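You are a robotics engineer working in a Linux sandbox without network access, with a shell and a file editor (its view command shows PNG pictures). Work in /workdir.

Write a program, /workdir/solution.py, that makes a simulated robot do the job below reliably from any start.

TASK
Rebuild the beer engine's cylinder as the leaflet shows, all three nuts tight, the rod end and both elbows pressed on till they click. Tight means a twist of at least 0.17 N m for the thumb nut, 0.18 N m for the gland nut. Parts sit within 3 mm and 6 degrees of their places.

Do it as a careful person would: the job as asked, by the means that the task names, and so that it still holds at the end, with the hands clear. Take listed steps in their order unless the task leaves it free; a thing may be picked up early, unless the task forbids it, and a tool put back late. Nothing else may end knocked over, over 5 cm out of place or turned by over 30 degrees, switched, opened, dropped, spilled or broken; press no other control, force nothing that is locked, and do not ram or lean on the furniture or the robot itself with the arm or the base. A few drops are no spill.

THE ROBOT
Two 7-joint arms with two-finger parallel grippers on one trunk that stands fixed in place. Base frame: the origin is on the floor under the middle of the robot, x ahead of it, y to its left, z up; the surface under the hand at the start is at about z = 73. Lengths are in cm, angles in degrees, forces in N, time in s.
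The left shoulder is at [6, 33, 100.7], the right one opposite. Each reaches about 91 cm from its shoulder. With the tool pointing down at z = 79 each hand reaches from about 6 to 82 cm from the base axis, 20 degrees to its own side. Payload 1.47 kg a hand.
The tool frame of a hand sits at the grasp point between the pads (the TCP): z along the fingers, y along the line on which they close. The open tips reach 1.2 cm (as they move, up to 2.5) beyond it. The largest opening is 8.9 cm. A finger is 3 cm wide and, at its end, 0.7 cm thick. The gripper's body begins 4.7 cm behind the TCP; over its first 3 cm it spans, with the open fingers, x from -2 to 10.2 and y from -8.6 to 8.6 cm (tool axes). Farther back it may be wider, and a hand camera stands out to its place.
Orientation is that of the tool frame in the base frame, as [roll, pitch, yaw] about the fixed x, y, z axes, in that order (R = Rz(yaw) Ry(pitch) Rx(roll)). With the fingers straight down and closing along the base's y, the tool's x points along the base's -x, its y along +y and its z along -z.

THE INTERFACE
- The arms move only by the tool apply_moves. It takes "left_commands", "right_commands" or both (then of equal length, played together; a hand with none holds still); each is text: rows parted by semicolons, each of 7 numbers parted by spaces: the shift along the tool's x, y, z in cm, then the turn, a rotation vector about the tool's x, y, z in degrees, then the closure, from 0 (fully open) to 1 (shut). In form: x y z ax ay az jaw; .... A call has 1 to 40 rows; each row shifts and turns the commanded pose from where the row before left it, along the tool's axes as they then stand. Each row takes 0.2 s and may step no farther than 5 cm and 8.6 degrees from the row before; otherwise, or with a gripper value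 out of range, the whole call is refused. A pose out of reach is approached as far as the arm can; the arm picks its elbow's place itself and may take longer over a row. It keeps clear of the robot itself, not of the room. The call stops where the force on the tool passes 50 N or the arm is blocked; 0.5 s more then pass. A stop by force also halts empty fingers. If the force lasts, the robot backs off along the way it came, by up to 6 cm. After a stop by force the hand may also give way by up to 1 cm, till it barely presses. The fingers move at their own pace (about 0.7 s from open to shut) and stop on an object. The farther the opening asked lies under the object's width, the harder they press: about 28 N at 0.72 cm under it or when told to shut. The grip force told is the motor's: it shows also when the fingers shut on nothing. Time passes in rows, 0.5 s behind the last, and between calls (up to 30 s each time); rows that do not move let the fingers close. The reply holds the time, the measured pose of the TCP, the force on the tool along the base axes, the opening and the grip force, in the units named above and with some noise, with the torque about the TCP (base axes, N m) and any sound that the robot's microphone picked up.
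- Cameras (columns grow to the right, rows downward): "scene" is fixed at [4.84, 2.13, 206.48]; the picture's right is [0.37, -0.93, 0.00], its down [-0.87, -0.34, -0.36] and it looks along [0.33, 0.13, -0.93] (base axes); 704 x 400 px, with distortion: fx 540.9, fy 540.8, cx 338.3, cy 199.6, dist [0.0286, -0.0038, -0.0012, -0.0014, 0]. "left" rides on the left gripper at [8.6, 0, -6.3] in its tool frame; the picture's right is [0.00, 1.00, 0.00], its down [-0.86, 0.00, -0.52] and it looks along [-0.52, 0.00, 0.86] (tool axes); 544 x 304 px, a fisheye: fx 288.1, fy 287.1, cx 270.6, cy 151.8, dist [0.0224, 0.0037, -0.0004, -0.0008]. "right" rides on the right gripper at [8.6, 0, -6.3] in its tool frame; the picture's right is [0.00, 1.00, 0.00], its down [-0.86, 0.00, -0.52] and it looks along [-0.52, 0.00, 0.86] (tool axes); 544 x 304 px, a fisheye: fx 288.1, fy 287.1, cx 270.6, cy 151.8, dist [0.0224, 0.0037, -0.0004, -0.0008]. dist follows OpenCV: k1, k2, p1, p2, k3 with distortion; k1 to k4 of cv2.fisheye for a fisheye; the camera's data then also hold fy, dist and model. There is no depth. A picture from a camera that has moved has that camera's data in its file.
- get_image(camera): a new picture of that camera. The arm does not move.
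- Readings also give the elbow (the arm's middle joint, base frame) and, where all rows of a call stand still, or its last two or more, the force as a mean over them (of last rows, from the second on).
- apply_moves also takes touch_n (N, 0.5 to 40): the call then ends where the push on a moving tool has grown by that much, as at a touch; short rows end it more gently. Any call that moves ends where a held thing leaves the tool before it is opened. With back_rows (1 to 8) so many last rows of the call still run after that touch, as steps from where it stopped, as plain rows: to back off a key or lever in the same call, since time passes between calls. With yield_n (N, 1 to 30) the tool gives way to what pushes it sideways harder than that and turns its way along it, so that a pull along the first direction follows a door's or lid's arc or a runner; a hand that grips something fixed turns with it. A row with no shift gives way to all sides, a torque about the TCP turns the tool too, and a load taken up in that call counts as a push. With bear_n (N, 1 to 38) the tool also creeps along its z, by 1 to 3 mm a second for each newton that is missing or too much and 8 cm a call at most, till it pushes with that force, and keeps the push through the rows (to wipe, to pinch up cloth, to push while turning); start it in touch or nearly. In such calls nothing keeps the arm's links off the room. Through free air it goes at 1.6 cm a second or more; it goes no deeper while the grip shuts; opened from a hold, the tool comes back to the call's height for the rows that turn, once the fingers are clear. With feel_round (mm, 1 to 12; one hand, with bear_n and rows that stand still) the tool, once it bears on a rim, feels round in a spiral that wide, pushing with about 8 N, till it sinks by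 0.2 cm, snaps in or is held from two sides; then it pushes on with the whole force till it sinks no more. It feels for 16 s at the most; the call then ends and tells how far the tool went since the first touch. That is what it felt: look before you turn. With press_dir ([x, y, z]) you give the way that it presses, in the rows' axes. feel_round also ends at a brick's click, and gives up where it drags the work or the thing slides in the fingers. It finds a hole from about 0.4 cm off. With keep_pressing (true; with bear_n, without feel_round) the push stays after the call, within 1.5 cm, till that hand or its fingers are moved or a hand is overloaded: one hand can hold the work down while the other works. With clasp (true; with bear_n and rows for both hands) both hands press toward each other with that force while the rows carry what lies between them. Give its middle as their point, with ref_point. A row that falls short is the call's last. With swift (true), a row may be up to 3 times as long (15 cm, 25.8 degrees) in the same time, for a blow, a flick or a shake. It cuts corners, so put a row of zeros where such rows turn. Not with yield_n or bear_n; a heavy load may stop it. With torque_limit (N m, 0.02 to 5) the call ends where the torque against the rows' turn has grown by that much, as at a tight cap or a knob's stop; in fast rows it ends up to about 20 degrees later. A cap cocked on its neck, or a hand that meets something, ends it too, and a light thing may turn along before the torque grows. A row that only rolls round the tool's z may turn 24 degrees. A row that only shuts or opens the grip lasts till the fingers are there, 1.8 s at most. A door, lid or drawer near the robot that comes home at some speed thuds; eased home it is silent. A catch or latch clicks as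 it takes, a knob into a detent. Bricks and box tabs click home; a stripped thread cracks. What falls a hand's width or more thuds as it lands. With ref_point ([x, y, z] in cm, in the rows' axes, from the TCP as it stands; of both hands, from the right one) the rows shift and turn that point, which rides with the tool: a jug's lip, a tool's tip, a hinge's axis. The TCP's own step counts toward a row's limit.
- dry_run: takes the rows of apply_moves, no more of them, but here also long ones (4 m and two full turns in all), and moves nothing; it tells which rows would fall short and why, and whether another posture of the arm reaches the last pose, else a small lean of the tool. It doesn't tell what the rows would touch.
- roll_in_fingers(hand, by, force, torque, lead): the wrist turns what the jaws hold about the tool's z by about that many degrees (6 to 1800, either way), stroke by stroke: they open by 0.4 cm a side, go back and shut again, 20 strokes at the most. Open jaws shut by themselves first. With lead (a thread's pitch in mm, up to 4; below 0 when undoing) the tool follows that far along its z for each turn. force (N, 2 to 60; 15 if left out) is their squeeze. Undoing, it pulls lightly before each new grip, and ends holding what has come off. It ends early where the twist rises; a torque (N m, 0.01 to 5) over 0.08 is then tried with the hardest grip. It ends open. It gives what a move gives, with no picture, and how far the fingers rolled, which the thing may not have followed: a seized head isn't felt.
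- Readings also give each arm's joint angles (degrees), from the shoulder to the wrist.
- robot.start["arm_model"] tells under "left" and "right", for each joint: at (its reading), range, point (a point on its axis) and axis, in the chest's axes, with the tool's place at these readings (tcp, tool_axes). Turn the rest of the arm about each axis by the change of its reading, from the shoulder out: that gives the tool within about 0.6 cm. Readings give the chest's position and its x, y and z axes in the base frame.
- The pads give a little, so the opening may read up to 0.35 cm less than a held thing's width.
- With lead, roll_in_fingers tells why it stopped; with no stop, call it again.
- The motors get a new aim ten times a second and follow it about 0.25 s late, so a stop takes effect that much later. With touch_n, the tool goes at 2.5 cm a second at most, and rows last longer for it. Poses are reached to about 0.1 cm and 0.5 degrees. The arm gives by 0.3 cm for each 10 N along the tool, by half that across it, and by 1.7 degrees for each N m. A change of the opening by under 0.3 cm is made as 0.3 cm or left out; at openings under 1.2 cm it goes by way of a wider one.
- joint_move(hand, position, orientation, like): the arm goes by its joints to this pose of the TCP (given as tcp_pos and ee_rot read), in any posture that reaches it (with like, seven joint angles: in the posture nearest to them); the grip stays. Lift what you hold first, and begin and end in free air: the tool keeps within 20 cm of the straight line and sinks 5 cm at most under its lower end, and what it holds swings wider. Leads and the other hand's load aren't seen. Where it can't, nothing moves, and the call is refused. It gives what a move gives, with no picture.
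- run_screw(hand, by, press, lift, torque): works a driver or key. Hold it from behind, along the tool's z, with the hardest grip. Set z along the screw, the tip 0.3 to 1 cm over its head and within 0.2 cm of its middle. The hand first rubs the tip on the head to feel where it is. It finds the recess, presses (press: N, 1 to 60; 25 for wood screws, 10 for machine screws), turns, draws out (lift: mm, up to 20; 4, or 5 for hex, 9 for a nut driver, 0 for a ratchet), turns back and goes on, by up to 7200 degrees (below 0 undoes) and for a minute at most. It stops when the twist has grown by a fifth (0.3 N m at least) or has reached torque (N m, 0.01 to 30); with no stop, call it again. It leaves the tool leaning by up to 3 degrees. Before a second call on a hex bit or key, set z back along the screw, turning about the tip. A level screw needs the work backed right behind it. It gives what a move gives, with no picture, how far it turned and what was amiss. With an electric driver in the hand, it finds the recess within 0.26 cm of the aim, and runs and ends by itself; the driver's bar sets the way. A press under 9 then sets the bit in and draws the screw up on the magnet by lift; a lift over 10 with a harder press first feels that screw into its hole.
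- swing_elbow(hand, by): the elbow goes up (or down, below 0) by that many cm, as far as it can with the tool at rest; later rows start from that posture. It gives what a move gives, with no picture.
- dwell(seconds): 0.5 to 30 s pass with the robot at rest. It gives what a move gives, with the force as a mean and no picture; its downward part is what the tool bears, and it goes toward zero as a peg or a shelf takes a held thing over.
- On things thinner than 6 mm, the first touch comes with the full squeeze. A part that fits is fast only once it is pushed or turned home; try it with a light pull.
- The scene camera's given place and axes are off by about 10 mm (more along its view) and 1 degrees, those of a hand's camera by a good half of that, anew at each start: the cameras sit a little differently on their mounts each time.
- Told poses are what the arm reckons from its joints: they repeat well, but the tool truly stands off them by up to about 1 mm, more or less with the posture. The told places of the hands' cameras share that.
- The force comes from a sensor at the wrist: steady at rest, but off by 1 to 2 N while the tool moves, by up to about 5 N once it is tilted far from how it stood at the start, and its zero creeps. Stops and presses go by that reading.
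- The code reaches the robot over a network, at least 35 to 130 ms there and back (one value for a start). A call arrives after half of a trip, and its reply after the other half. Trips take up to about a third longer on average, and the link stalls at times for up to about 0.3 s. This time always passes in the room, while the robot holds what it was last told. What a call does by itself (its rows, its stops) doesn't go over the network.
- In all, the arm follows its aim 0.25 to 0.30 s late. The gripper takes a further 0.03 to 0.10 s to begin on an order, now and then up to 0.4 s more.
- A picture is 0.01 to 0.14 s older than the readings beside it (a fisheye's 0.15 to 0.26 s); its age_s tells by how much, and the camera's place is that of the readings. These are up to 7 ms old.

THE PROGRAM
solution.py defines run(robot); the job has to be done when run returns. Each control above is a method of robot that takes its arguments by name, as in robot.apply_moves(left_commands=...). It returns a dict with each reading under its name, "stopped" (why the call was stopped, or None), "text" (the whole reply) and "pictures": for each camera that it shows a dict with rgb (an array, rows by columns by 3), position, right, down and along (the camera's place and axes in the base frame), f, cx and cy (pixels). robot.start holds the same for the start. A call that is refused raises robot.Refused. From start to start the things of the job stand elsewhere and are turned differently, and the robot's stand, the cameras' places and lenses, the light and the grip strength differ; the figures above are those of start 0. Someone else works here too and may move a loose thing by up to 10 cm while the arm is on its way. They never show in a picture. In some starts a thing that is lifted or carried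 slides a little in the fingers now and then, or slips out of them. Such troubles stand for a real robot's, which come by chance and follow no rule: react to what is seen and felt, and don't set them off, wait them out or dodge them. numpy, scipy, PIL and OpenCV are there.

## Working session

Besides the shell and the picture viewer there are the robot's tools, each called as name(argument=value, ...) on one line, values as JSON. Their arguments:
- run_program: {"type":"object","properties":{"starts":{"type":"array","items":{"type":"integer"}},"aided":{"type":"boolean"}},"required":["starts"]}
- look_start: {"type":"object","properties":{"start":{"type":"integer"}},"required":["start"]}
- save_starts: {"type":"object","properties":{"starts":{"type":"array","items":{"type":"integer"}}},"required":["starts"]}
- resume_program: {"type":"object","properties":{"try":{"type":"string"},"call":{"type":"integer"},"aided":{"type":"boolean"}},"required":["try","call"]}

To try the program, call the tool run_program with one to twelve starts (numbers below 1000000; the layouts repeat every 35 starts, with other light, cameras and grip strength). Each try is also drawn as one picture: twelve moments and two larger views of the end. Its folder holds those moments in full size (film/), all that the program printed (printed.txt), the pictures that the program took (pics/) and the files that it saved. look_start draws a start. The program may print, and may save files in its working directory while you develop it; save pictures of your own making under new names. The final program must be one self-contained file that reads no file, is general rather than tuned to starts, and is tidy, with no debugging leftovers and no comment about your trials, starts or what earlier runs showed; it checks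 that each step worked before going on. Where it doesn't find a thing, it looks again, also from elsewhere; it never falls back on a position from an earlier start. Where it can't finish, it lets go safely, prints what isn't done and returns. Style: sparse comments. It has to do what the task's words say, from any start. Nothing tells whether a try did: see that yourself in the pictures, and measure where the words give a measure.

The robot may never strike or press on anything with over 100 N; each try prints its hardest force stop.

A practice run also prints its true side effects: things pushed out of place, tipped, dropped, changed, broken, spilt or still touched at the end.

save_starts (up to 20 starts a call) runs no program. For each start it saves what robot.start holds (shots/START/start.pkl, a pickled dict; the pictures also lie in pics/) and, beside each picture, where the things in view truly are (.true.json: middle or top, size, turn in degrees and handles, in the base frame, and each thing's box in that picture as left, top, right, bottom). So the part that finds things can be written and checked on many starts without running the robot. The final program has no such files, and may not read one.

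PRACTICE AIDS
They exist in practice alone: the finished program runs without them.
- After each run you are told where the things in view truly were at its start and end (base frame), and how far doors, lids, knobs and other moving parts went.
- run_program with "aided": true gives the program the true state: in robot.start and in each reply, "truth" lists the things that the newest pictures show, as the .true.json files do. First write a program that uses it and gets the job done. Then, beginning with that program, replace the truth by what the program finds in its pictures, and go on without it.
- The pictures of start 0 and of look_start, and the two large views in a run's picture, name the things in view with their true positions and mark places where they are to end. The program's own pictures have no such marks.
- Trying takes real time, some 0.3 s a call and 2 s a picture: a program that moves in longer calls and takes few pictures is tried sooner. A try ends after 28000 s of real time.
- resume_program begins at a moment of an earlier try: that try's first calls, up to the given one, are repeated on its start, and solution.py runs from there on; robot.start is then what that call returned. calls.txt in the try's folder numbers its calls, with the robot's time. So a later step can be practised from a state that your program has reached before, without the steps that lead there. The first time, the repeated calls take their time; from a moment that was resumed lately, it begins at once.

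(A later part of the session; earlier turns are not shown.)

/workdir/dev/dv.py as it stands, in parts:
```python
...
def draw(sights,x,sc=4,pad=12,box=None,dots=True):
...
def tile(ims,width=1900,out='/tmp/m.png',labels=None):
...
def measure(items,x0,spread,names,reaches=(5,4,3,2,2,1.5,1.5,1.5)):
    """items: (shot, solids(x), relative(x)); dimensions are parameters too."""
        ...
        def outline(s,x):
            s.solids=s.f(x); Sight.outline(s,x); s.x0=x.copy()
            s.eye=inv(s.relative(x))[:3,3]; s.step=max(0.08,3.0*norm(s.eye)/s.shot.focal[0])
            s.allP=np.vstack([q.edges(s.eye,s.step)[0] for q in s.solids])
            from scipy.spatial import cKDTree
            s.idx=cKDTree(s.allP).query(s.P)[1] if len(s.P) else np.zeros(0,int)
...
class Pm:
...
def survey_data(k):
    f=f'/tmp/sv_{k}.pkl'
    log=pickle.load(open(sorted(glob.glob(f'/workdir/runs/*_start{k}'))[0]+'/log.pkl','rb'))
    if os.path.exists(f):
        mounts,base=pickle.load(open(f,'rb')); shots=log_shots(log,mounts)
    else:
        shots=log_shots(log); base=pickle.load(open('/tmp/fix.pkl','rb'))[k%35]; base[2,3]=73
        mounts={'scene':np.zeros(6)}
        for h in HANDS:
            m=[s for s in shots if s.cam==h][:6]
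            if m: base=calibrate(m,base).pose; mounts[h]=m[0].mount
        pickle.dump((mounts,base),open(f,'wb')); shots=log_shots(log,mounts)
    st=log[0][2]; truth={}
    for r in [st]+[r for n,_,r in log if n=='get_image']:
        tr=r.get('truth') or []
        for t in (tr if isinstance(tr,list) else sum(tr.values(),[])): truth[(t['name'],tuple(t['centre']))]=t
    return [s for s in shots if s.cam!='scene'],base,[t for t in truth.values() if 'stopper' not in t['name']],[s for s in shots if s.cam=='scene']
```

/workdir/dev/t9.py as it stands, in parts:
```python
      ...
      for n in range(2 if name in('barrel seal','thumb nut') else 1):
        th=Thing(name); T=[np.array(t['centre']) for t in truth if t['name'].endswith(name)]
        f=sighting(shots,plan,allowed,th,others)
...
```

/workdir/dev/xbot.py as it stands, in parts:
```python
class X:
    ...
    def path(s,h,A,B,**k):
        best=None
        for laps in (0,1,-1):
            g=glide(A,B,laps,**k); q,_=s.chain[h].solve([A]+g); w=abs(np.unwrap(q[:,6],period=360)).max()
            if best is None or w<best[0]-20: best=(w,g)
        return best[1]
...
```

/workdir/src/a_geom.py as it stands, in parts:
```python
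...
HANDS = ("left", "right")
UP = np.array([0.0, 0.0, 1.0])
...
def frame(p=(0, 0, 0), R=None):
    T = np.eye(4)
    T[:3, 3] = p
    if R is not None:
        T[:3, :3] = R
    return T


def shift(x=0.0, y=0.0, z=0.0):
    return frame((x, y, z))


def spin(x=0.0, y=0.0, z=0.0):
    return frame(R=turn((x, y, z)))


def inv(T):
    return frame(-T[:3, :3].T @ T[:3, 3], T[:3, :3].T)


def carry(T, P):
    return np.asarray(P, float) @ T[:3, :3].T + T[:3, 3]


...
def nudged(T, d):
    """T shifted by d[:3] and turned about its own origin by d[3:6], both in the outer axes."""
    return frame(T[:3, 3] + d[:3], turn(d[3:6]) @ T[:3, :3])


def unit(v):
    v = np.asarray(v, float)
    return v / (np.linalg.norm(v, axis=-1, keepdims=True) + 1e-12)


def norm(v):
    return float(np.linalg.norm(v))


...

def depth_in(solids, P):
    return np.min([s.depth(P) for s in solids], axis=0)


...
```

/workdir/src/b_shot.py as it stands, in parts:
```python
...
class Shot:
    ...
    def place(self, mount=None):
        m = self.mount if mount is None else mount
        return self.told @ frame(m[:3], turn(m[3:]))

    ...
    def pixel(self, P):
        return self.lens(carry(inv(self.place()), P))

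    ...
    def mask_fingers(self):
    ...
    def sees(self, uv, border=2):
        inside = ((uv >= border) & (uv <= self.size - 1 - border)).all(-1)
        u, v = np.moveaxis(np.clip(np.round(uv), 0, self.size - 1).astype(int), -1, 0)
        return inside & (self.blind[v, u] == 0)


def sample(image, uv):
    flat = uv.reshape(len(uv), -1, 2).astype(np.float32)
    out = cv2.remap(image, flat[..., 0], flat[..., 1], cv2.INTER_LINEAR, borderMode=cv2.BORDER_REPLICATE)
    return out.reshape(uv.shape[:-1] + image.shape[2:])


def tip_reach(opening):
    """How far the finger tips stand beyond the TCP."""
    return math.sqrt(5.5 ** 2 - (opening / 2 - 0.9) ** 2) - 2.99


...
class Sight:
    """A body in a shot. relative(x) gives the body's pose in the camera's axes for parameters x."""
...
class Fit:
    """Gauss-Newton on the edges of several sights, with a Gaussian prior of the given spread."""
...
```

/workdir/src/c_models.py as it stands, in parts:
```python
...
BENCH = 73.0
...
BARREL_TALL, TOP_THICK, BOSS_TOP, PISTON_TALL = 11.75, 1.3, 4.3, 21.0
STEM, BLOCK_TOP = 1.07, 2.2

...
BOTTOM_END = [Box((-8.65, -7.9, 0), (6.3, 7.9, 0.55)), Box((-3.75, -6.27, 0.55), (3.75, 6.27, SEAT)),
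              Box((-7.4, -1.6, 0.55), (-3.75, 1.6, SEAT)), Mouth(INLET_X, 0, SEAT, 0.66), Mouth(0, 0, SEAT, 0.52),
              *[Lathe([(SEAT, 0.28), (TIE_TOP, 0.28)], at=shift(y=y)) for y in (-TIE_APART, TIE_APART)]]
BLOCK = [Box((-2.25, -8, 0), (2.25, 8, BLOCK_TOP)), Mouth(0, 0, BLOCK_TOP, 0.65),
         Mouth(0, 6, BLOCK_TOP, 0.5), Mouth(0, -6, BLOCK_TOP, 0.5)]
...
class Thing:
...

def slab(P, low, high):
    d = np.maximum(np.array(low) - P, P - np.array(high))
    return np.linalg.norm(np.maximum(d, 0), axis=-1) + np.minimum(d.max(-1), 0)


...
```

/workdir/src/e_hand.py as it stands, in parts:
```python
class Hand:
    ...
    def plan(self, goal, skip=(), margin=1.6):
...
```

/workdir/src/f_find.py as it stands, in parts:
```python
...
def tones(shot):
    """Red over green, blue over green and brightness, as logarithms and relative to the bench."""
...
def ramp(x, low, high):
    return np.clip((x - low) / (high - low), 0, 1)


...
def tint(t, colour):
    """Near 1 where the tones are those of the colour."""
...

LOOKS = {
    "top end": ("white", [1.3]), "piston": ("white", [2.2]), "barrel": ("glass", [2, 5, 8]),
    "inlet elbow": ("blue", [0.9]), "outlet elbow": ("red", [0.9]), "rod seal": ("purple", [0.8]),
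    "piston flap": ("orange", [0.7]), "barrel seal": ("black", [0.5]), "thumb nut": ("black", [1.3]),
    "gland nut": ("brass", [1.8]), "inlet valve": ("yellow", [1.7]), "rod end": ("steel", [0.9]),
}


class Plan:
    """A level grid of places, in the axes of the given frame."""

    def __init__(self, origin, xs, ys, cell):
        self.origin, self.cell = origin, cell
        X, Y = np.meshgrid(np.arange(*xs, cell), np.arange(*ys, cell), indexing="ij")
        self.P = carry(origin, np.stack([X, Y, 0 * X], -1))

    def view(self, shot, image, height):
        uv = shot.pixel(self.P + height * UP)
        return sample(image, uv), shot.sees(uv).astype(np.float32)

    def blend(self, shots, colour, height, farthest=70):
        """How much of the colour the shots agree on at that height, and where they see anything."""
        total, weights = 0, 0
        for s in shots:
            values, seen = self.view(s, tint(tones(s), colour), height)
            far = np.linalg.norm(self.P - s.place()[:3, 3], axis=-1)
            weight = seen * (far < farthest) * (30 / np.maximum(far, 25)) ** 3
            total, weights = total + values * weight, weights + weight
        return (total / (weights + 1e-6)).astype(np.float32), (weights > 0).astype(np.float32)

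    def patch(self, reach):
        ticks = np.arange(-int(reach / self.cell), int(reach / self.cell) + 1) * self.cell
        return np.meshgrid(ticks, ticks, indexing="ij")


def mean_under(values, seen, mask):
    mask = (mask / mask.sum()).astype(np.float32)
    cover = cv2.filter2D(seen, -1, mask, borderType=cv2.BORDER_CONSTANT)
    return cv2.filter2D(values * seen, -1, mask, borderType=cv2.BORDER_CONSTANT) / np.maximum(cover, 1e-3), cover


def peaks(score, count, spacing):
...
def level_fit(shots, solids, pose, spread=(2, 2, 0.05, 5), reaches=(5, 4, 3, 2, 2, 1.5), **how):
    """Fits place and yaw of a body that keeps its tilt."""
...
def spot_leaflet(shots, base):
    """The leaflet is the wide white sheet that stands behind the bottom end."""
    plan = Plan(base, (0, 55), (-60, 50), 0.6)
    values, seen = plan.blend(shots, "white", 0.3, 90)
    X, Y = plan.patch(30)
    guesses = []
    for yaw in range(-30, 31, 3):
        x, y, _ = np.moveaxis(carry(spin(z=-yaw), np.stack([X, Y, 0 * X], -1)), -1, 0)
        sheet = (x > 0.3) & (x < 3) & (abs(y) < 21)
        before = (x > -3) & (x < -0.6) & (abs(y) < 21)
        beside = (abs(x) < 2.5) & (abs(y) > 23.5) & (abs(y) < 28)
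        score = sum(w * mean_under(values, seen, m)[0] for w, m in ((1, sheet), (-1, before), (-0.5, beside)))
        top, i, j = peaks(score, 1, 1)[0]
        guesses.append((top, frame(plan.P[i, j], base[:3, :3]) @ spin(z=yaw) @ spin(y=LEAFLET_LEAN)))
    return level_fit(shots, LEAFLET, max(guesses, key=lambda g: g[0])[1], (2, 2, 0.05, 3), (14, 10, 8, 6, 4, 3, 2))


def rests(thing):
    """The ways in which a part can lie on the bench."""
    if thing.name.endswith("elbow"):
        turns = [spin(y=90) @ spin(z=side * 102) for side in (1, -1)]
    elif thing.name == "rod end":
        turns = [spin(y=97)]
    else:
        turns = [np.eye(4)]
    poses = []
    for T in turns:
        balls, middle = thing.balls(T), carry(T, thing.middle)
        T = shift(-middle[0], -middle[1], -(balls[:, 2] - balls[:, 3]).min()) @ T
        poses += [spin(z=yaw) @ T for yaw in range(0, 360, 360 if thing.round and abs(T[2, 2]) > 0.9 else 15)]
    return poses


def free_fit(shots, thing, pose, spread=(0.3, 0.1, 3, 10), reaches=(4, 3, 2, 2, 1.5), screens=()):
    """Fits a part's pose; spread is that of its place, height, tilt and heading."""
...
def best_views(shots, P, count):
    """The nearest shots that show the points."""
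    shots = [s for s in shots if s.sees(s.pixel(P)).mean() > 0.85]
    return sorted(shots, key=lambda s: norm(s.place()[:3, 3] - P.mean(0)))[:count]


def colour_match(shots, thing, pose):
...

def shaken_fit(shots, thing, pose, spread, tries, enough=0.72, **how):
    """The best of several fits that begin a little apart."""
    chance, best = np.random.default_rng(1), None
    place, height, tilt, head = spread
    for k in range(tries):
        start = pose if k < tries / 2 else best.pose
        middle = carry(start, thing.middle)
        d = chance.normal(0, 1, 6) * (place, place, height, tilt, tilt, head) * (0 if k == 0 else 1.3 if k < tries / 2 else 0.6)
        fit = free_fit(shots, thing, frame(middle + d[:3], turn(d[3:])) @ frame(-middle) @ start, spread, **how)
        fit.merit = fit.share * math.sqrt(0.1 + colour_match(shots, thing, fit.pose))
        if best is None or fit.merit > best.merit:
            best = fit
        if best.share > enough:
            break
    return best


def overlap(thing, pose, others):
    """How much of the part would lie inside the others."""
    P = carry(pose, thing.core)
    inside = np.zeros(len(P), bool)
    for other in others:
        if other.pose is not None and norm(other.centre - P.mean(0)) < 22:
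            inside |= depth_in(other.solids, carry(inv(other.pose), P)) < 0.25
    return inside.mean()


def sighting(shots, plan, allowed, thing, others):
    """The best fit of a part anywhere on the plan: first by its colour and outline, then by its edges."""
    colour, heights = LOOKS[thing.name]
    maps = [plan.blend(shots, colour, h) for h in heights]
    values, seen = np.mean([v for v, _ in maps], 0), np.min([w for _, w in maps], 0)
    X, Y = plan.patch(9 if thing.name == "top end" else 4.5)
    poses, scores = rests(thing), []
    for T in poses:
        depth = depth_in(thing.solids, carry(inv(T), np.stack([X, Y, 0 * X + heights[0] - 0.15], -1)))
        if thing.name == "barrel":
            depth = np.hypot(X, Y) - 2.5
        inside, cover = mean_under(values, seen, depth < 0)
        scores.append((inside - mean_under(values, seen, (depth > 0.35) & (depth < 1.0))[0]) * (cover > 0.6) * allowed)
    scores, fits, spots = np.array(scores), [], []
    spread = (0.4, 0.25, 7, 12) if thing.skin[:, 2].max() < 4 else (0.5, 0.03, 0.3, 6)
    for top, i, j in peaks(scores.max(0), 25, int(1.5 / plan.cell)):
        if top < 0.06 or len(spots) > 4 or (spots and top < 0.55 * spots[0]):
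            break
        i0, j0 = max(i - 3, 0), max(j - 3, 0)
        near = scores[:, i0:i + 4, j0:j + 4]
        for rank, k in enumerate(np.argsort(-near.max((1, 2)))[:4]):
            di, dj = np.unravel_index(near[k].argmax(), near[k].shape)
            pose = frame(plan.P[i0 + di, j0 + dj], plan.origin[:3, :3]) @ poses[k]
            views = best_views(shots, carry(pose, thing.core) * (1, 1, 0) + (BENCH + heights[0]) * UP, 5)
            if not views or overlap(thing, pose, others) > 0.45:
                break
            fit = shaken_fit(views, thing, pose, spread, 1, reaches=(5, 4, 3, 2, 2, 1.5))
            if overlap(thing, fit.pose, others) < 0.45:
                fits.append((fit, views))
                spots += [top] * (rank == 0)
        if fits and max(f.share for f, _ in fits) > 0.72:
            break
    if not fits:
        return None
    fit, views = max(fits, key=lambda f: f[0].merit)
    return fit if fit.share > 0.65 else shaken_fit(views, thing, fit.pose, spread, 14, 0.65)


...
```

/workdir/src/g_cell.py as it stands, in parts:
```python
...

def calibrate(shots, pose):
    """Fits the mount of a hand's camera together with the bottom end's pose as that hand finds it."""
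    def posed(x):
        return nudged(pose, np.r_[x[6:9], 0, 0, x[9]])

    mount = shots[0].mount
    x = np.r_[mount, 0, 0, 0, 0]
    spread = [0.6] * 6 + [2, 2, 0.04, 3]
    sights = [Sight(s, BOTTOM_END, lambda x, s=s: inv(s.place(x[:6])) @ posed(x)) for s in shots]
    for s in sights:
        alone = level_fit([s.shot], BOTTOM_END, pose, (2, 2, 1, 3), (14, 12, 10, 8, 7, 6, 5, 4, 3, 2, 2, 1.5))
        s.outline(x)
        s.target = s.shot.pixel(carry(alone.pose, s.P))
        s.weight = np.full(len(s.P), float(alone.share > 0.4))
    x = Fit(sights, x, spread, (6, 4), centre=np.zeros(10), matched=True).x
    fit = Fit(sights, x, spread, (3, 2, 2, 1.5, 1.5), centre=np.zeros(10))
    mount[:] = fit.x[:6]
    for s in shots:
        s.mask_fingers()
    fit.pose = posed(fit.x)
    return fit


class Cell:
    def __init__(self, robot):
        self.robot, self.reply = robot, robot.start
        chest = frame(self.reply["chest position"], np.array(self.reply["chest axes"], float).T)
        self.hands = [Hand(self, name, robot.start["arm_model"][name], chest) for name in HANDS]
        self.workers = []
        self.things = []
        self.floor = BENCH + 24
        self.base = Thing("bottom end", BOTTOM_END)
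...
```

View /tmp/m.png

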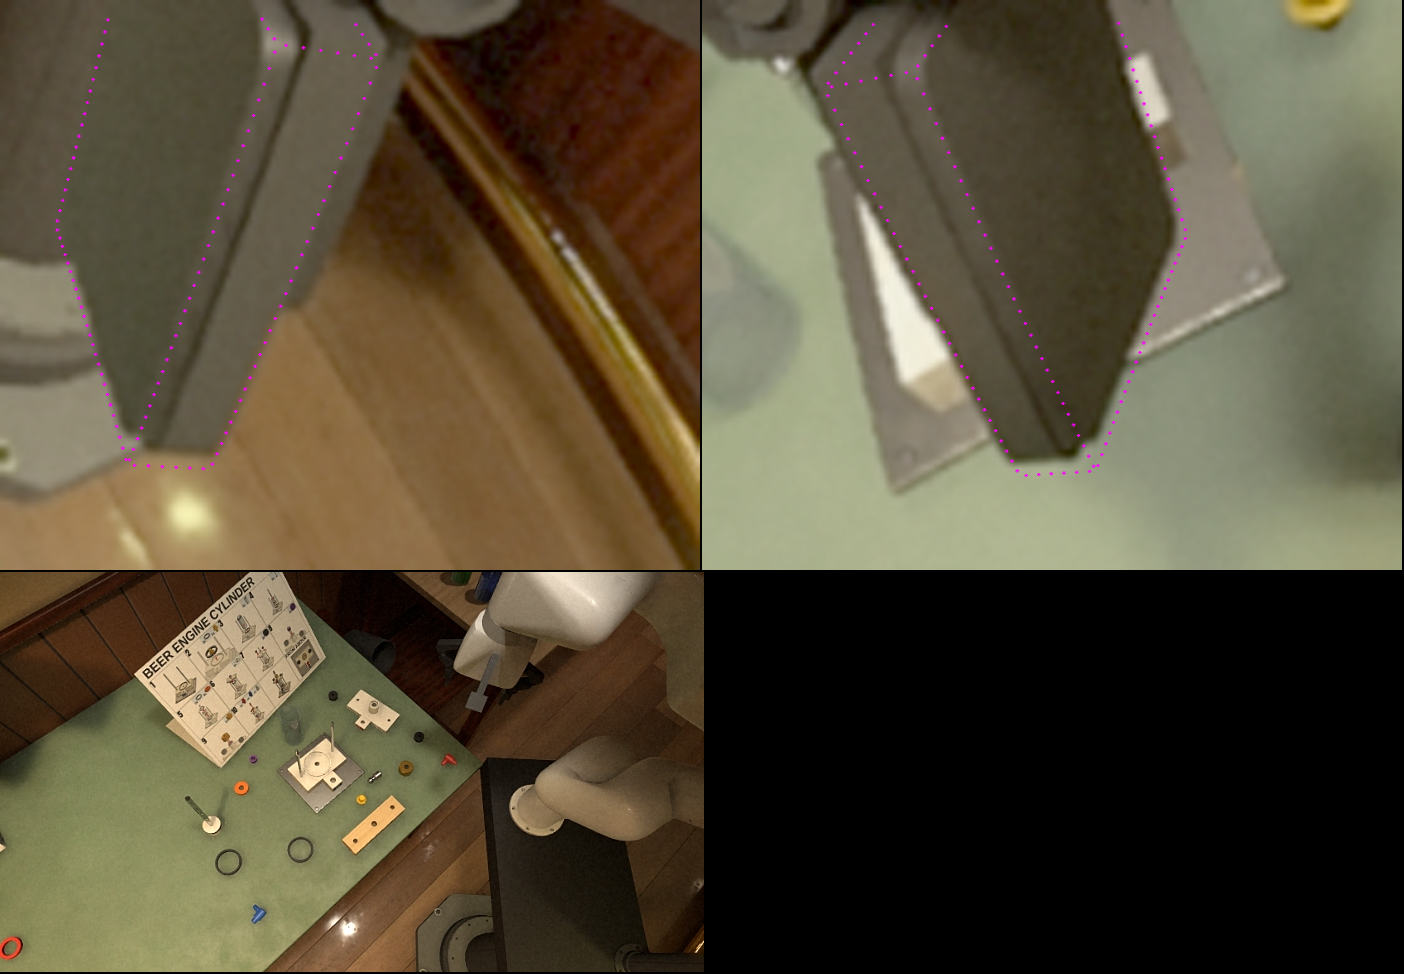

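```bash
cd /workdir; python3 - <<'E'
s=open('src/a_geom.py').read()
s=s.replace('''def depth_in(solids, P):''','''class Wire:
    """A straight edge by itself."""

    def __init__(self, a, b):
        self.a, self.b = np.array(a, float), np.array(b, float)

    def edges(self, eye, step):
        n = max(1, int(norm(self.b - self.a) / step))
        return self.a + (np.arange(n)[:, None] + 0.5) / n * (self.b - self.a), np.tile(unit(self.b - self.a), (n, 1))


def depth_in(solids, P):''')
open('src/a_geom.py','w').write(s)
E
cat > dev/t11.py <<'E'
import sys; sys.path.insert(0,'dev')
from dv import *
res=[]
for k in range(35,48):
  shots,base,truth,sc=survey_data(k)
  for h in HANDS:
    m=[s for s in shots if s.cam==h]
    if not m: continue
    def posed(x): return nudged(base,np.r_[x[6:9],0,0,x[9]])
    def blk(x): return posed(x)@shift(-20+x[10],x[11])@spin(z=x[12])
    ss=[Sight(s,BOTTOM_END,lambda x,s=s:inv(s.place(x[:6]))@posed(x)) for s in m]+[Sight(s,BLOCK,lambda x,s=s:inv(s.place(x[:6]))@blk(x)) for s in m]
    f=Fit(ss,np.r_[m[0].mount,np.zeros(7)],[1]*6+[2,2,.04,3,1,1,2],(5,4,3,2,2,1.5,1.5),centre=np.zeros(13))
    old=m[0].mount.copy(); m[0].mount[:]=f.x[:6]
    p=Pm(a=(1.5,.3),b=(0,.3),c=(1.4,.3),e=(.7,.3),y=(0,.3),sk=(0,.3),sk2=(0,.3),sk3=(0,.3))
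    def sol(x):
        o=p(x); w=8.88/2; t=tip_reach(8.88); W=[]
        for sd in (1,-1):
            Y=lambda y:sd*y+o.y
            W+=[Wire((-o.a+sd*o.sk,Y(w),t-1.8),(-o.a+sd*o.sk,Y(w),t-0.4)),Wire((-1.1,Y(w),t-o.b),(1.0,Y(w),t-o.b)),
                Wire((o.c+sd*o.sk2,Y(w+0.28),t),(o.c+sd*o.sk2,Y(w+0.62),t)),Wire((1.45,Y(w+o.e),t-1.1),(1.45,Y(w+o.e),t-0.2))]
        return W
    import io,contextlib
    with contextlib.redirect_stdout(io.StringIO()):
        g,s2=measure([(s,sol,lambda x,s=s:inv(s.place())@s.tool,True,False) for s in m],p.x0,p.sp,p.names,(4,3,2,2,1.5,1.5))
    print(k,h[0],(f.x[:6]-old).round(2),'err',f.error[:6].round(2),'blk',f.x[10:].round(2),'fing',g.x[:7].round(2),round(g.share,2)); res.append(g.x)
print(np.mean(res,0),np.std(res,0))
tile([draw([s],g.x,sc=3,box=(60,190,480,304)) for s in s2[:4]],width=1300)
E
python3 dev/t11.py
```

```text
35 l [-0.11 -0.14  0.14 -0.22  0.19  0.01] err [0.03 0.04 0.03 0.05 0.04 0.03] blk [-0.01 -0.06  0.14] fing [ 1.41  0.2   1.35  0.82  0.01 -0.01 -0.  ] 0.91
35 r [ 0.07 -0.04  0.06 -0.07 -0.13  0.51] err [0.03 0.03 0.03 0.05 0.05 0.04] blk [ 0.04 -0.03  0.01] fing [ 1.44  0.15  1.38  0.84  0.03 -0.01 -0.01] 0.95
36 l [-0.08 -0.01  0.05 -0.04  0.13 -0.25] err [0.03 0.04 0.03 0.05 0.04 0.03] blk [ 0.03 -0.02  0.1 ] fing [1.45 0.14 1.37 0.78 0.04 0.   0.01] 0.95
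36 r [ 0.14  0.09  0.02  0.15 -0.22  0.25] err [0.03 0.04 0.04 0.05 0.05 0.04] blk [ 0.03 -0.05 -0.03] fing [1.41 0.08 1.46 0.82 0.1  0.   0.  ] 0.97
37 r [-0.02  0.05 -0.    0.07  0.01 -0.16] err [0.03 0.03 0.03 0.05 0.04 0.03] blk [ 0.02 -0.03  0.16] fing [ 1.46  0.16  1.33  0.79 -0.02 -0.01 -0.01] 0.94
38 l [ 0.04  0.01 -0.06 -0.02 -0.07  0.06] err [0.03 0.03 0.04 0.05 0.05 0.04] blk [ 0.04  0.02 -0.02] fing [ 1.41  0.1   1.4   0.82 -0.   -0.02 -0.01] 0.88
38 r [ 0.03  0.03 -0.01  0.02 -0.06 -0.09] err [0.03 0.03 0.03 0.05 0.04 0.03] blk [ 0.03 -0.03  0.1 ] fing [ 1.44  0.23  1.28  0.8   0.02  0.   -0.02] 0.9
39 l [-0.04  0.11 -0.1   0.17  0.06  0.03] err [0.03 0.04 0.04 0.06 0.05 0.04] blk [ 0.05  0.03 -0.06] fing [ 1.53  0.13  1.32  0.74  0.04 -0.01 -0.  ] 0.93
39 r [ 0.1   0.1  -0.02  0.16 -0.17  0.2 ] err [0.03 0.03 0.04 0.05 0.04 0.03] blk [0.05 0.   0.06] fing [ 1.55  0.16  1.26  0.73 -0.01 -0.01 -0.03] 0.85
40 l [ 0.12 -0.07  0.   -0.11 -0.2   0.37] err [0.03 0.03 0.03 0.05 0.04 0.03] blk [0.02 0.01 0.03] fing [ 1.44  0.13  1.35  0.79 -0.02 -0.02 -0.01] 0.97
40 r [ 0.01  0.11 -0.05  0.18 -0.02  0.28] err [0.03 0.04 0.04 0.05 0.05 0.04] blk [ 0.1  -0.08  0.31] fing [ 1.54  0.18  1.2   0.7  -0.01  0.01 -0.01] 0.86
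41 l [ 0.04  0.09 -0.05  0.15 -0.07 -0.27] err [0.03 0.03 0.03 0.05 0.04 0.03] blk [ 0.01 -0.05  0.13] fing [1.43 0.15 1.38 0.81 0.01 0.01 0.  ] 0.91
41 r [-0.02  0.04 -0.03  0.07  0.02  0.18] err [0.03 0.04 0.03 0.06 0.04 0.04] blk [ 0.06 -0.05  0.01] fing [ 1.52  0.2   1.22  0.74  0.05 -0.02 -0.  ] 0.95
42 l [-0.03  0.01 -0.03  0.01  0.05 -0.16] err [0.03 0.04 0.04 0.05 0.04 0.04] blk [ 0.05  0.01 -0.03] fing [1.39 0.12 1.42 0.81 0.   0.02 0.  ] 0.87
42 r [-0.04  0.18 -0.14  0.25  0.05  0.04] err [0.03 0.04 0.04 0.06 0.05 0.04] blk [ 0.05 -0.01 -0.11] fing [ 1.4   0.24  1.3   0.8   0.02  0.   -0.01] 0.86
43 l [ 0.16 -0.02 -0.03 -0.05 -0.26  0.31] err [0.03 0.03 0.03 0.05 0.04 0.03] blk [ 0.01 -0.04  0.18] fing [ 1.41  0.16  1.37  0.83  0.03 -0.02 -0.01] 0.83
43 r [ 0.13  0.06  0.02  0.08 -0.22  0.29] err [0.03 0.04 0.04 0.06 0.05 0.04] blk [ 0.03 -0.01 -0.02] fing [1.44 0.1  1.35 0.77 0.04 0.   0.  ] 0.77
44 l [-0.13 -0.06 -0.05 -0.11  0.2  -0.51] err [0.02 0.04 0.04 0.05 0.04 0.03] blk [ 0.05 -0.03  0.06] fing [ 1.44  0.07  1.45  0.81  0.01 -0.01 -0.  ] 0.84
44 r [ 0.05  0.1  -0.01  0.16 -0.08  0.21] err [0.03 0.04 0.03 0.06 0.05 0.04] blk [ 0.06 -0.04  0.02] fing [ 1.49  0.15  1.3   0.76  0.1  -0.    0.  ] 0.92
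45 l [-0.07  0.   -0.08 -0.03  0.09 -0.48] err [0.03 0.04 0.04 0.06 0.05 0.04] blk [ 0.03 -0.02 -0.08] fing [ 1.43  0.1   1.39  0.79  0.03 -0.03 -0.01] 0.92
45 r [ 0.06  0.02 -0.08  0.04 -0.11  0.13] err [0.03 0.04 0.04 0.06 0.05 0.04] blk [ 0.12 -0.   -0.03] fing [ 1.53  0.09  1.34  0.74 -0.02  0.01 -0.01] 0.87
46 l [-0.03  0.05 -0.05  0.08  0.05 -0.21] err [0.03 0.03 0.04 0.05 0.04 0.03] blk [ 0.06 -0.01 -0.17] fing [ 1.47  0.05  1.4   0.76  0.03 -0.01 -0.01] 0.98
46 r [ 0.08  0.05  0.03  0.09 -0.16  0.67] err [0.03 0.04 0.04 0.05 0.05 0.04] blk [ 0.05 -0.05  0.08] fing [ 1.49  0.1   1.36  0.76 -0.02  0.01 -0.  ] 0.87
47 r [ 0.03  0.03  0.01  0.03 -0.04  0.11] err [0.03 0.03 0.03 0.05 0.04 0.03] blk [0.05 0.01 0.01] fing [ 1.47  0.14  1.33  0.77  0.01 -0.02 -0.01] 0.94
[ 1.457  0.139  1.345  0.782  0.02  -0.006 -0.006  0.   ] [0.046 0.048 0.064 0.036 0.031 0.012 0.007 0.   ]
```

View /tmp/m.png

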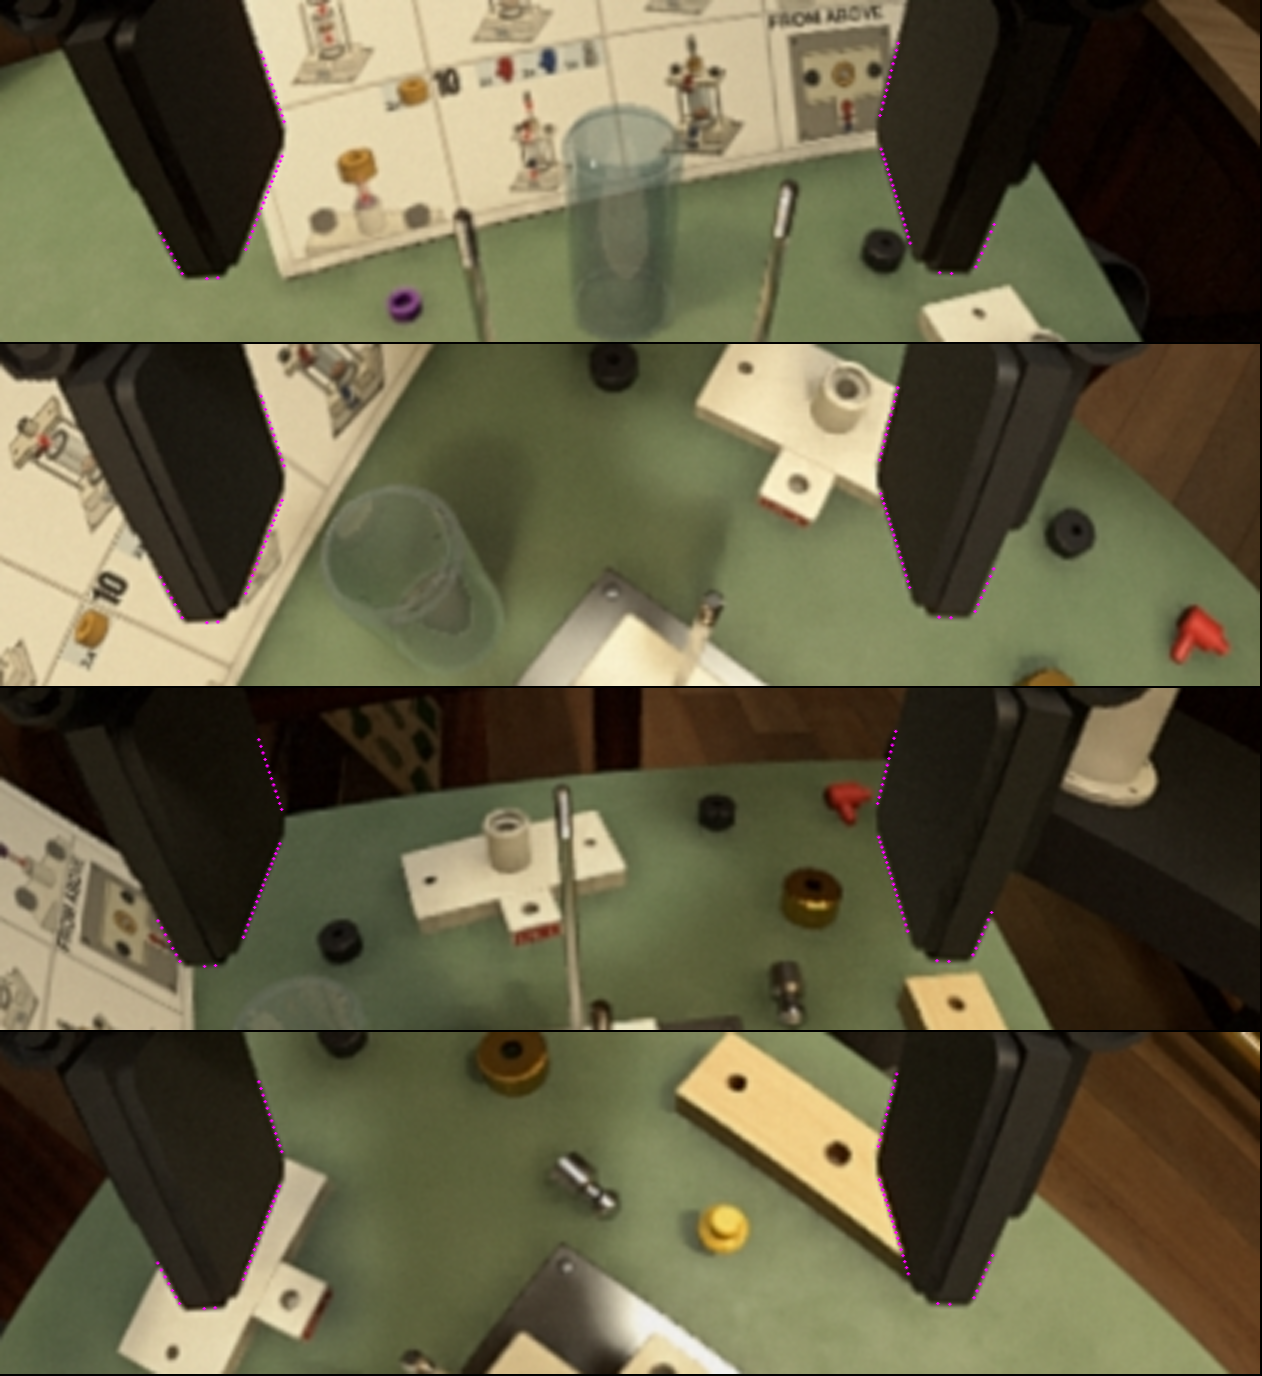

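```bash
cd /workdir; python3 - <<'E'
s=open('src/c_models.py').read()
s=s.replace('''def slab(P, low, high):''','''FINGER_EDGES = [Wire(np.multiply(a, (1, side, 1)), np.multiply(b, (1, side, 1))) for side in (1, -1) for a, b in (
    ((-1.457, 4.44, -0.58), (-1.457, 4.44, 0.82)), ((-1.1, 4.44, 1.08), (1.0, 4.44, 1.08)),
    ((1.345, 4.72, 1.219), (1.345, 5.06, 1.219)), ((1.45, 5.222, 0.12), (1.45, 5.222, 1.02)))]


def slab(P, low, high):''')
s=s.replace("STEM, BLOCK_TOP = 1.07, 2.2","STEM, BLOCK_TOP, BLOCK_X = 1.07, 2.2, -19.97")
open('src/c_models.py','w').write(s)
s=open('src/g_cell.py').read()
i=s.index('def calibrate'); j=s.index('class Cell')
s=s[:i]+'''def calibrate(shots, pose):
    """Fits the mount of a hand's camera together with the bottom end's pose as that hand finds it."""
    def posed(x):
        return nudged(pose, np.r_[x[6:9], 0, 0, x[9]])

    mount = shots[0].mount
    x, told = np.r_[mount, 0, 0, 0, 0], np.zeros(10)
    spread = [0.6, 0.6, 1, 0.6, 0.6, 0.6, 2, 2, 0.04, 3]
    sights = [Sight(s, BOTTOM_END, lambda x, s=s: inv(s.place(x[:6])) @ posed(x)) for s in shots]
    for s in sights:
        alone = level_fit([s.shot], BOTTOM_END, pose, (2, 2, 1, 3), (14, 12, 10, 8, 7, 6, 5, 4, 3, 2, 2, 1.5))
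        s.outline(x)
        s.target = s.shot.pixel(carry(alone.pose, s.P))
        s.weight = np.full(len(s.P), float(alone.share > 0.45 and alone.count > 120))
    x = Fit(sights, x, spread, (6, 4), told, matched=True).x
    sights += [Sight(s, BLOCK, lambda x, s=s: inv(s.place(x[:6])) @ posed(x) @ shift(BLOCK_X)) for s in shots]
    x = Fit(sights, x, spread, (5, 4, 3, 2), told).x
    sights += [Sight(s, FINGER_EDGES, lambda x, s=s: inv(s.place(x[:6])) @ s.tool, clear=True, masked=False)
               for s in shots]
    fit = Fit(sights, x, spread, (5, 4, 3, 2, 2, 1.5, 1.5), told)
    mount[:] = fit.x[:6]
    for s in shots:
        s.mask_fingers()
    fit.pose = posed(fit.x)
    return fit


'''+s[j:]
open('src/g_cell.py','w').write(s)
s=open('src/f_find.py').read()
s=s.replace('''        score = sum(w * mean_under(values, seen, m)[0] for w, m in ((1, sheet), (-1, before), (-0.5, beside)))
        top, i, j''','''        white, cover = mean_under(values, seen, sheet)
        score = white * cover - mean_under(values, seen, before)[0] - 0.5 * mean_under(values, seen, beside)[0]
        top, i, j''')
s=s.replace('''    elif thing.name == "rod end":''','''        turns += [spin(y=90) @ spin(z=side * 135) for side in (1, -1)]
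    elif thing.name == "rod end":''')
open('src/f_find.py','w').write(s)
s=open('dev/dv.py').read()
s=s.replace("if s.cam==h][:6]","if s.cam==h]")
open('dev/dv.py','w').write(s)
E
rm /tmp/sv_*.pkl; sed -i 's/spin(z=side \* 135)/spin(z=side * 55)/' src/f_find.py; python3 - <<'E'
import sys; sys.path.insert(0,'/workdir/dev')
from dv import *
for T in rests(Thing('inlet elbow'))[::24]: print(T[:3,0],T[:3,2],T[:3,3])
E
time python3 dev/t9.py 38 44 45 46 47
```

```text
[-0.     0.978  0.208] [1. 0. 0.] [-1.645  0.729  0.855]
[-0.    -0.978  0.208] [1. 0. 0.] [-1.645 -0.729  0.855]
[ 0.     0.819 -0.574] [1. 0. 0.] [-1.645  0.61   0.86 ]
[ 0.    -0.819 -0.574] [1. 0. 0.] [-1.645 -0.61   0.86 ]
38 lf 0.1 0.85 blk -19.96 -0.01 0.0 0.97 | toen:76/78 pi:84/76 ba:48/37 inel:89/94 ouel:51/51 rose:75/75 pifl:87/91 base:82/78 base:73/53 thnu:79/77 thnu:86/82 glnu:87/90 inva:76/80 roen:69/57 t 15
44 lf 0.1 0.86 blk -19.95 0.01 -0.1 0.97 | toen:72/71 pi:77/72 ba:36/28 inel:85/89 ouel:91/95 rose:68/71 pifl:79/75 base:78/73 base:84/76 thnu:95/91 thnu:92/85 glnu:87/89 inva:77/61 roen:76/63 t 13
45 lf 0.1 0.70 blk -19.88 0.02 -0.3 0.89 | toen:67/66 pi:70/66 ba:37/27 inel:81/85 ouel:68/72 rose:70/73 pifl:72/69 base:76/52 base:67/31 thnu:75/77 thnu:83/77 glnu:83/86 inva:74/67 roen:66/60 t 15
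46 lf 0.1 0.88 blk -19.95 -0.01 -0.1 0.96 | toen:76/78 pi:76/69 ba:36/25 inel:87/90 ouel:87/92 rose:67/70 pifl:73/54 base:80/71 base:78/61 thnu:88/87 thnu:94/86 glnu:83/76 inva:67/53 roen:68/59 t 13
47 lf 0.1 0.83 blk -19.96 0.01 0.0 0.98 | toen:83/84 pi:86/79 ba:8/6!15.7 inel:84/88 ouel:90/94 rose:84/88 pifl:92/97 base:81/72 base:75/58 thnu:90/89 thnu:91/88 glnu:90/94 inva:81/82 roen:69/61 t 11
real	1m22.572s
user	1m22.641s
sys	0m0.864s
```

View /tmp/m.png

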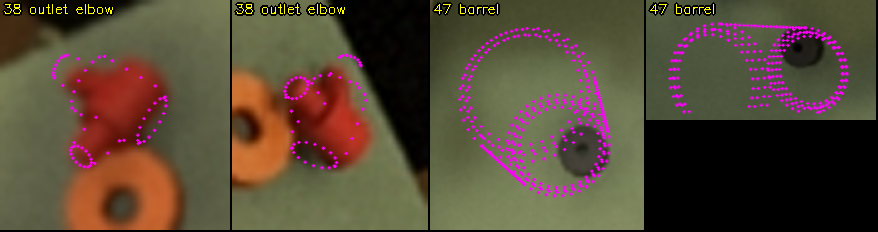

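```bash
cd /workdir; python3 - <<'E'
s=open('src/f_find.py').read()
s=s.replace('''        turns += [spin(y=90) @ spin(z=side * 55) for side in (1, -1)]
''','')
i=s.index('def shaken_fit'); j=s.index('def overlap')
s=s[:i]+'''def judged_fit(shots, thing, pose, spread, **how):
    fit = free_fit(shots, thing, pose, spread, **how)
    fit.merit = fit.share * math.sqrt(0.1 + colour_match(shots, thing, fit.pose))
    return fit


def tumbled_fit(shots, thing, pose):
    """Tries a small part in every attitude near its place, for one that leans on something or has fallen over."""
    chance = np.random.default_rng(1)
    maps = [np.maximum(tint(tones(s), LOOKS[thing.name][0]), 0.6 * s.blind).astype(np.float32) for s in shots]
    middle = thing.core.mean(0)
    skin = thing.skin[::1 + len(thing.skin) // 70, :3] - middle
    R = Rotation.random(1500, random_state=1).as_matrix()
    p = carry(pose, middle) + chance.normal(0, 0.15, (1500, 3))
    for spread in (14, 9, 5, 0):
        P = p[:, None] + 0.94 * skin @ R.transpose(0, 2, 1)
        score = np.mean([sample(m, s.pixel(P)).mean(1) for s, m in zip(shots, maps)], 0)
        order = np.argsort(0.2 * np.maximum(BENCH - P[..., 2].min(1), 0) - score)
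        keep = []
        for k in order[:400]:
            axes = [2] if thing.round else [0, 2]
            if len(keep) < 30 and all(abs(R[k][:, axes] - R[n][:, axes]).max() > 0.3 for n in keep):
                keep.append(k)
        best = [frame(p[k], R[k]) @ frame(-middle) for k in keep[:6]]
        wobble = chance.normal(0, 1, (len(keep), 30, 6)) * spread * (np.arange(30) > 0)[:, None]
        R = Rotation.from_rotvec(wobble[..., :3].reshape(-1, 3), degrees=True).as_matrix() @ np.repeat(R[keep], 30, 0)
        p = np.repeat(p[keep], 30, 0) + 0.015 * wobble[..., 3:].reshape(-1, 3)
    return max((judged_fit(shots, thing, T, (0.3, 0.3, 12, 12)) for T in best), key=lambda f: f.merit)


def glass_map(shots, plan):
    """High where an upright tube of the barrel's width dims what lies behind it."""
    total, weights = 0, 0.3
    for s in shots:
        way = plan.P - s.place()[:3, 3]
        across, near = unit(np.cross(way, UP)), ramp(-np.linalg.norm(way, axis=-1), -70, -40)
        for height in (2, 4.5, 7, 9.5):
            uv = s.pixel(plan.P + height * UP)
            steps, seen = [], near
            for side in (1, -1):
                edge = s.pixel(plan.P + height * UP + side * 2.69 * across)
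                inner, outer = (sample(tones(s)[..., 2], uv + k * (edge - uv)) for k in (0.86, 1.14))
                steps.append(outer - inner)
                seen = seen * s.sees(edge)
            total, weights = total + np.clip(np.minimum(*steps), -0.05, 0.15) * seen, weights + seen / 4
    return total / weights


'''+s[j:]
i=s.index('    maps = [plan.blend(shots, colour, h)'); j=s.index('    scores, fits, spots')
s=s[:i]+'''    poses, scores = rests(thing), []
    if colour == "glass":
        scores.append(glass_map(shots, plan) * allowed)
    else:
        values, seen = plan.blend(shots, colour, height)
        X, Y = plan.patch(9 if thing.name == "top end" else 4.5)
        for T in poses:
            depth = depth_in(thing.solids, carry(inv(T), np.stack([X, Y, 0 * X + height - 0.15], -1)))
            inside, cover = mean_under(values, seen, depth < 0)
            around, _ = mean_under(values, seen, (depth > 0.35) & (depth < 1.0))
            scores.append((inside - around) * (cover > 0.6) * allowed)
'''+s[j:]
s=s.replace("colour, heights = LOOKS","colour, height = LOOKS").replace("heights[0]","height")
s=s.replace("    spread = (0.4, 0.25, 7, 12) if thing.skin[:, 2].max() < 4 else","    small = thing.skin[:, 2].max() < 4\n    spread = (0.4, 0.25, 7, 12) if small else")
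s=s.replace("fit = shaken_fit(views, thing, pose, spread, 1, reaches","fit = judged_fit(views, thing, pose, spread, reaches")
s=s.replace("    return fit if fit.share > 0.65 else shaken_fit(views, thing, fit.pose, spread, 14, 0.65)","""    if small and fit.share < 0.62:
        other = tumbled_fit(views, thing, fit.pose)
        return other if other.merit > fit.merit + 0.04 else fit
    return fit""")
import re
i=s.index('LOOKS = {'); j=s.index('class Plan')
s=s[:i]+'''LOOKS = {
    "top end": ("white", 1.3), "piston": ("white", 2.2), "inlet elbow": ("blue", 0.9), "outlet elbow": ("red", 0.9),
    "rod seal": ("purple", 0.8), "piston flap": ("orange", 0.7), "barrel seal": ("black", 0.5),
    "thumb nut": ("black", 1.3), "gland nut": ("brass", 1.8), "inlet valve": ("yellow", 1.7),
    "rod end": ("steel", 0.9), "barrel": ("glass", 4),
}


'''+s[j:]
open('src/f_find.py','w').write(s)
s=open('dev/t9.py').read()
s=s.replace("        th=Thing(name);","        if name=='barrel':\n            for s in shots: s.mask_fingers()\n            g=peaks(glass_map(shots,plan)*allowed,3,15); out+=' G'+str([round(x[0],2) for x in g])\n        th=Thing(name);")
open('dev/t9.py','w').write(s)
E
time python3 dev/t9.py 36 38 41 45 47
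```

```text
36 lf 0.1 0.79 blk -19.97 -0.04 -0.0 0.94 | toen:76/79 pi:77/74 inel:91/95 ouel:86/90 rose:63/63 pifl:88/92 base:70/45 base:70/44 thnu:87/85 thnu:88/90 glnu:89/88 inva:76/79 roen:70/64 G[0.27, 0.18, 0.17] ba:25/18 t 13
38 lf 0.1 0.85 blk -19.96 -0.01 0.0 0.97 | toen:76/78 pi:84/76 inel:89/94 ouel:63/65 rose:75/75 pifl:87/91 base:82/78 base:73/53 thnu:79/77 thnu:86/82 glnu:87/90 inva:76/80 roen:69/57 G[0.45, 0.21, 0.2] ba:47/37 t 14
41 lf 0.1 0.81 blk -19.93 0.03 0.0 0.96 | toen:72/72 pi:79/71 inel:82/85 ouel:86/89 rose:79/82 pifl:77/65 base:80/70 base:74/46!0.4 thnu:89/87 thnu:92/82 glnu:89/82 inva:81/72 roen:62/53 G[0.36, 0.25, 0.16] ba:37/24 t 14
45 lf 0.1 0.70 blk -19.88 0.02 -0.3 0.89 | toen:67/66 pi:70/66 inel:81/85 ouel:68/72 rose:70/73 pifl:72/69 base:76/52 base:64/30 thnu:75/77 thnu:83/77 glnu:83/86 inva:74/67 roen:66/60 G[0.51, 0.2, 0.18] ba:36/26 t 15
47 lf 0.1 0.83 blk -19.96 0.01 0.0 0.98 | toen:83/84 pi:86/79 inel:84/88 ouel:90/94 rose:84/88 pifl:92/97 base:81/72 base:75/58 thnu:90/89 thnu:91/88 glnu:90/94 inva:81/82 roen:69/61 G[0.28, 0.26, 0.23] ba:26/10!24.9 t 10
real	1m13.205s
user	1m14.367s
sys	0m0.692s
```

```bash
cd /workdir; cat > dev/t12.py <<'E'
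import sys; sys.path.insert(0,'dev')
from dv import *
ims=[]
for k in (47,36):
    shots,base,truth,sc=survey_data(k)
    plan=Plan(base,(-34,32),(-40,54),0.2)
    g=glass_map(shots,plan); c=[t for t in truth if t['name']=='cylinder barrel'][0]['centre']
    im=cv2.applyColorMap(np.clip(g*500+50,0,255).astype(np.uint8),cv2.COLORMAP_JET)
    l=carry(inv(base),c); cv2.circle(im,(int((l[1]+40)/.2),int((l[0]+34)/.2)),10,(255,255,255),1); ims.append(im[::-1,::-1])
    th=Thing('barrel'); pose=shift(c[0],c[1],73)
    for s in best_views(shots,carry(pose,th.core),7):
        ims.append(draw([Sight(s,th.solids,lambda x:inv(s.place())@pose,clear=True)],None,sc=330,dots=False))
tile(ims)
E
python3 dev/t12.py
```

```text
(no output)
```

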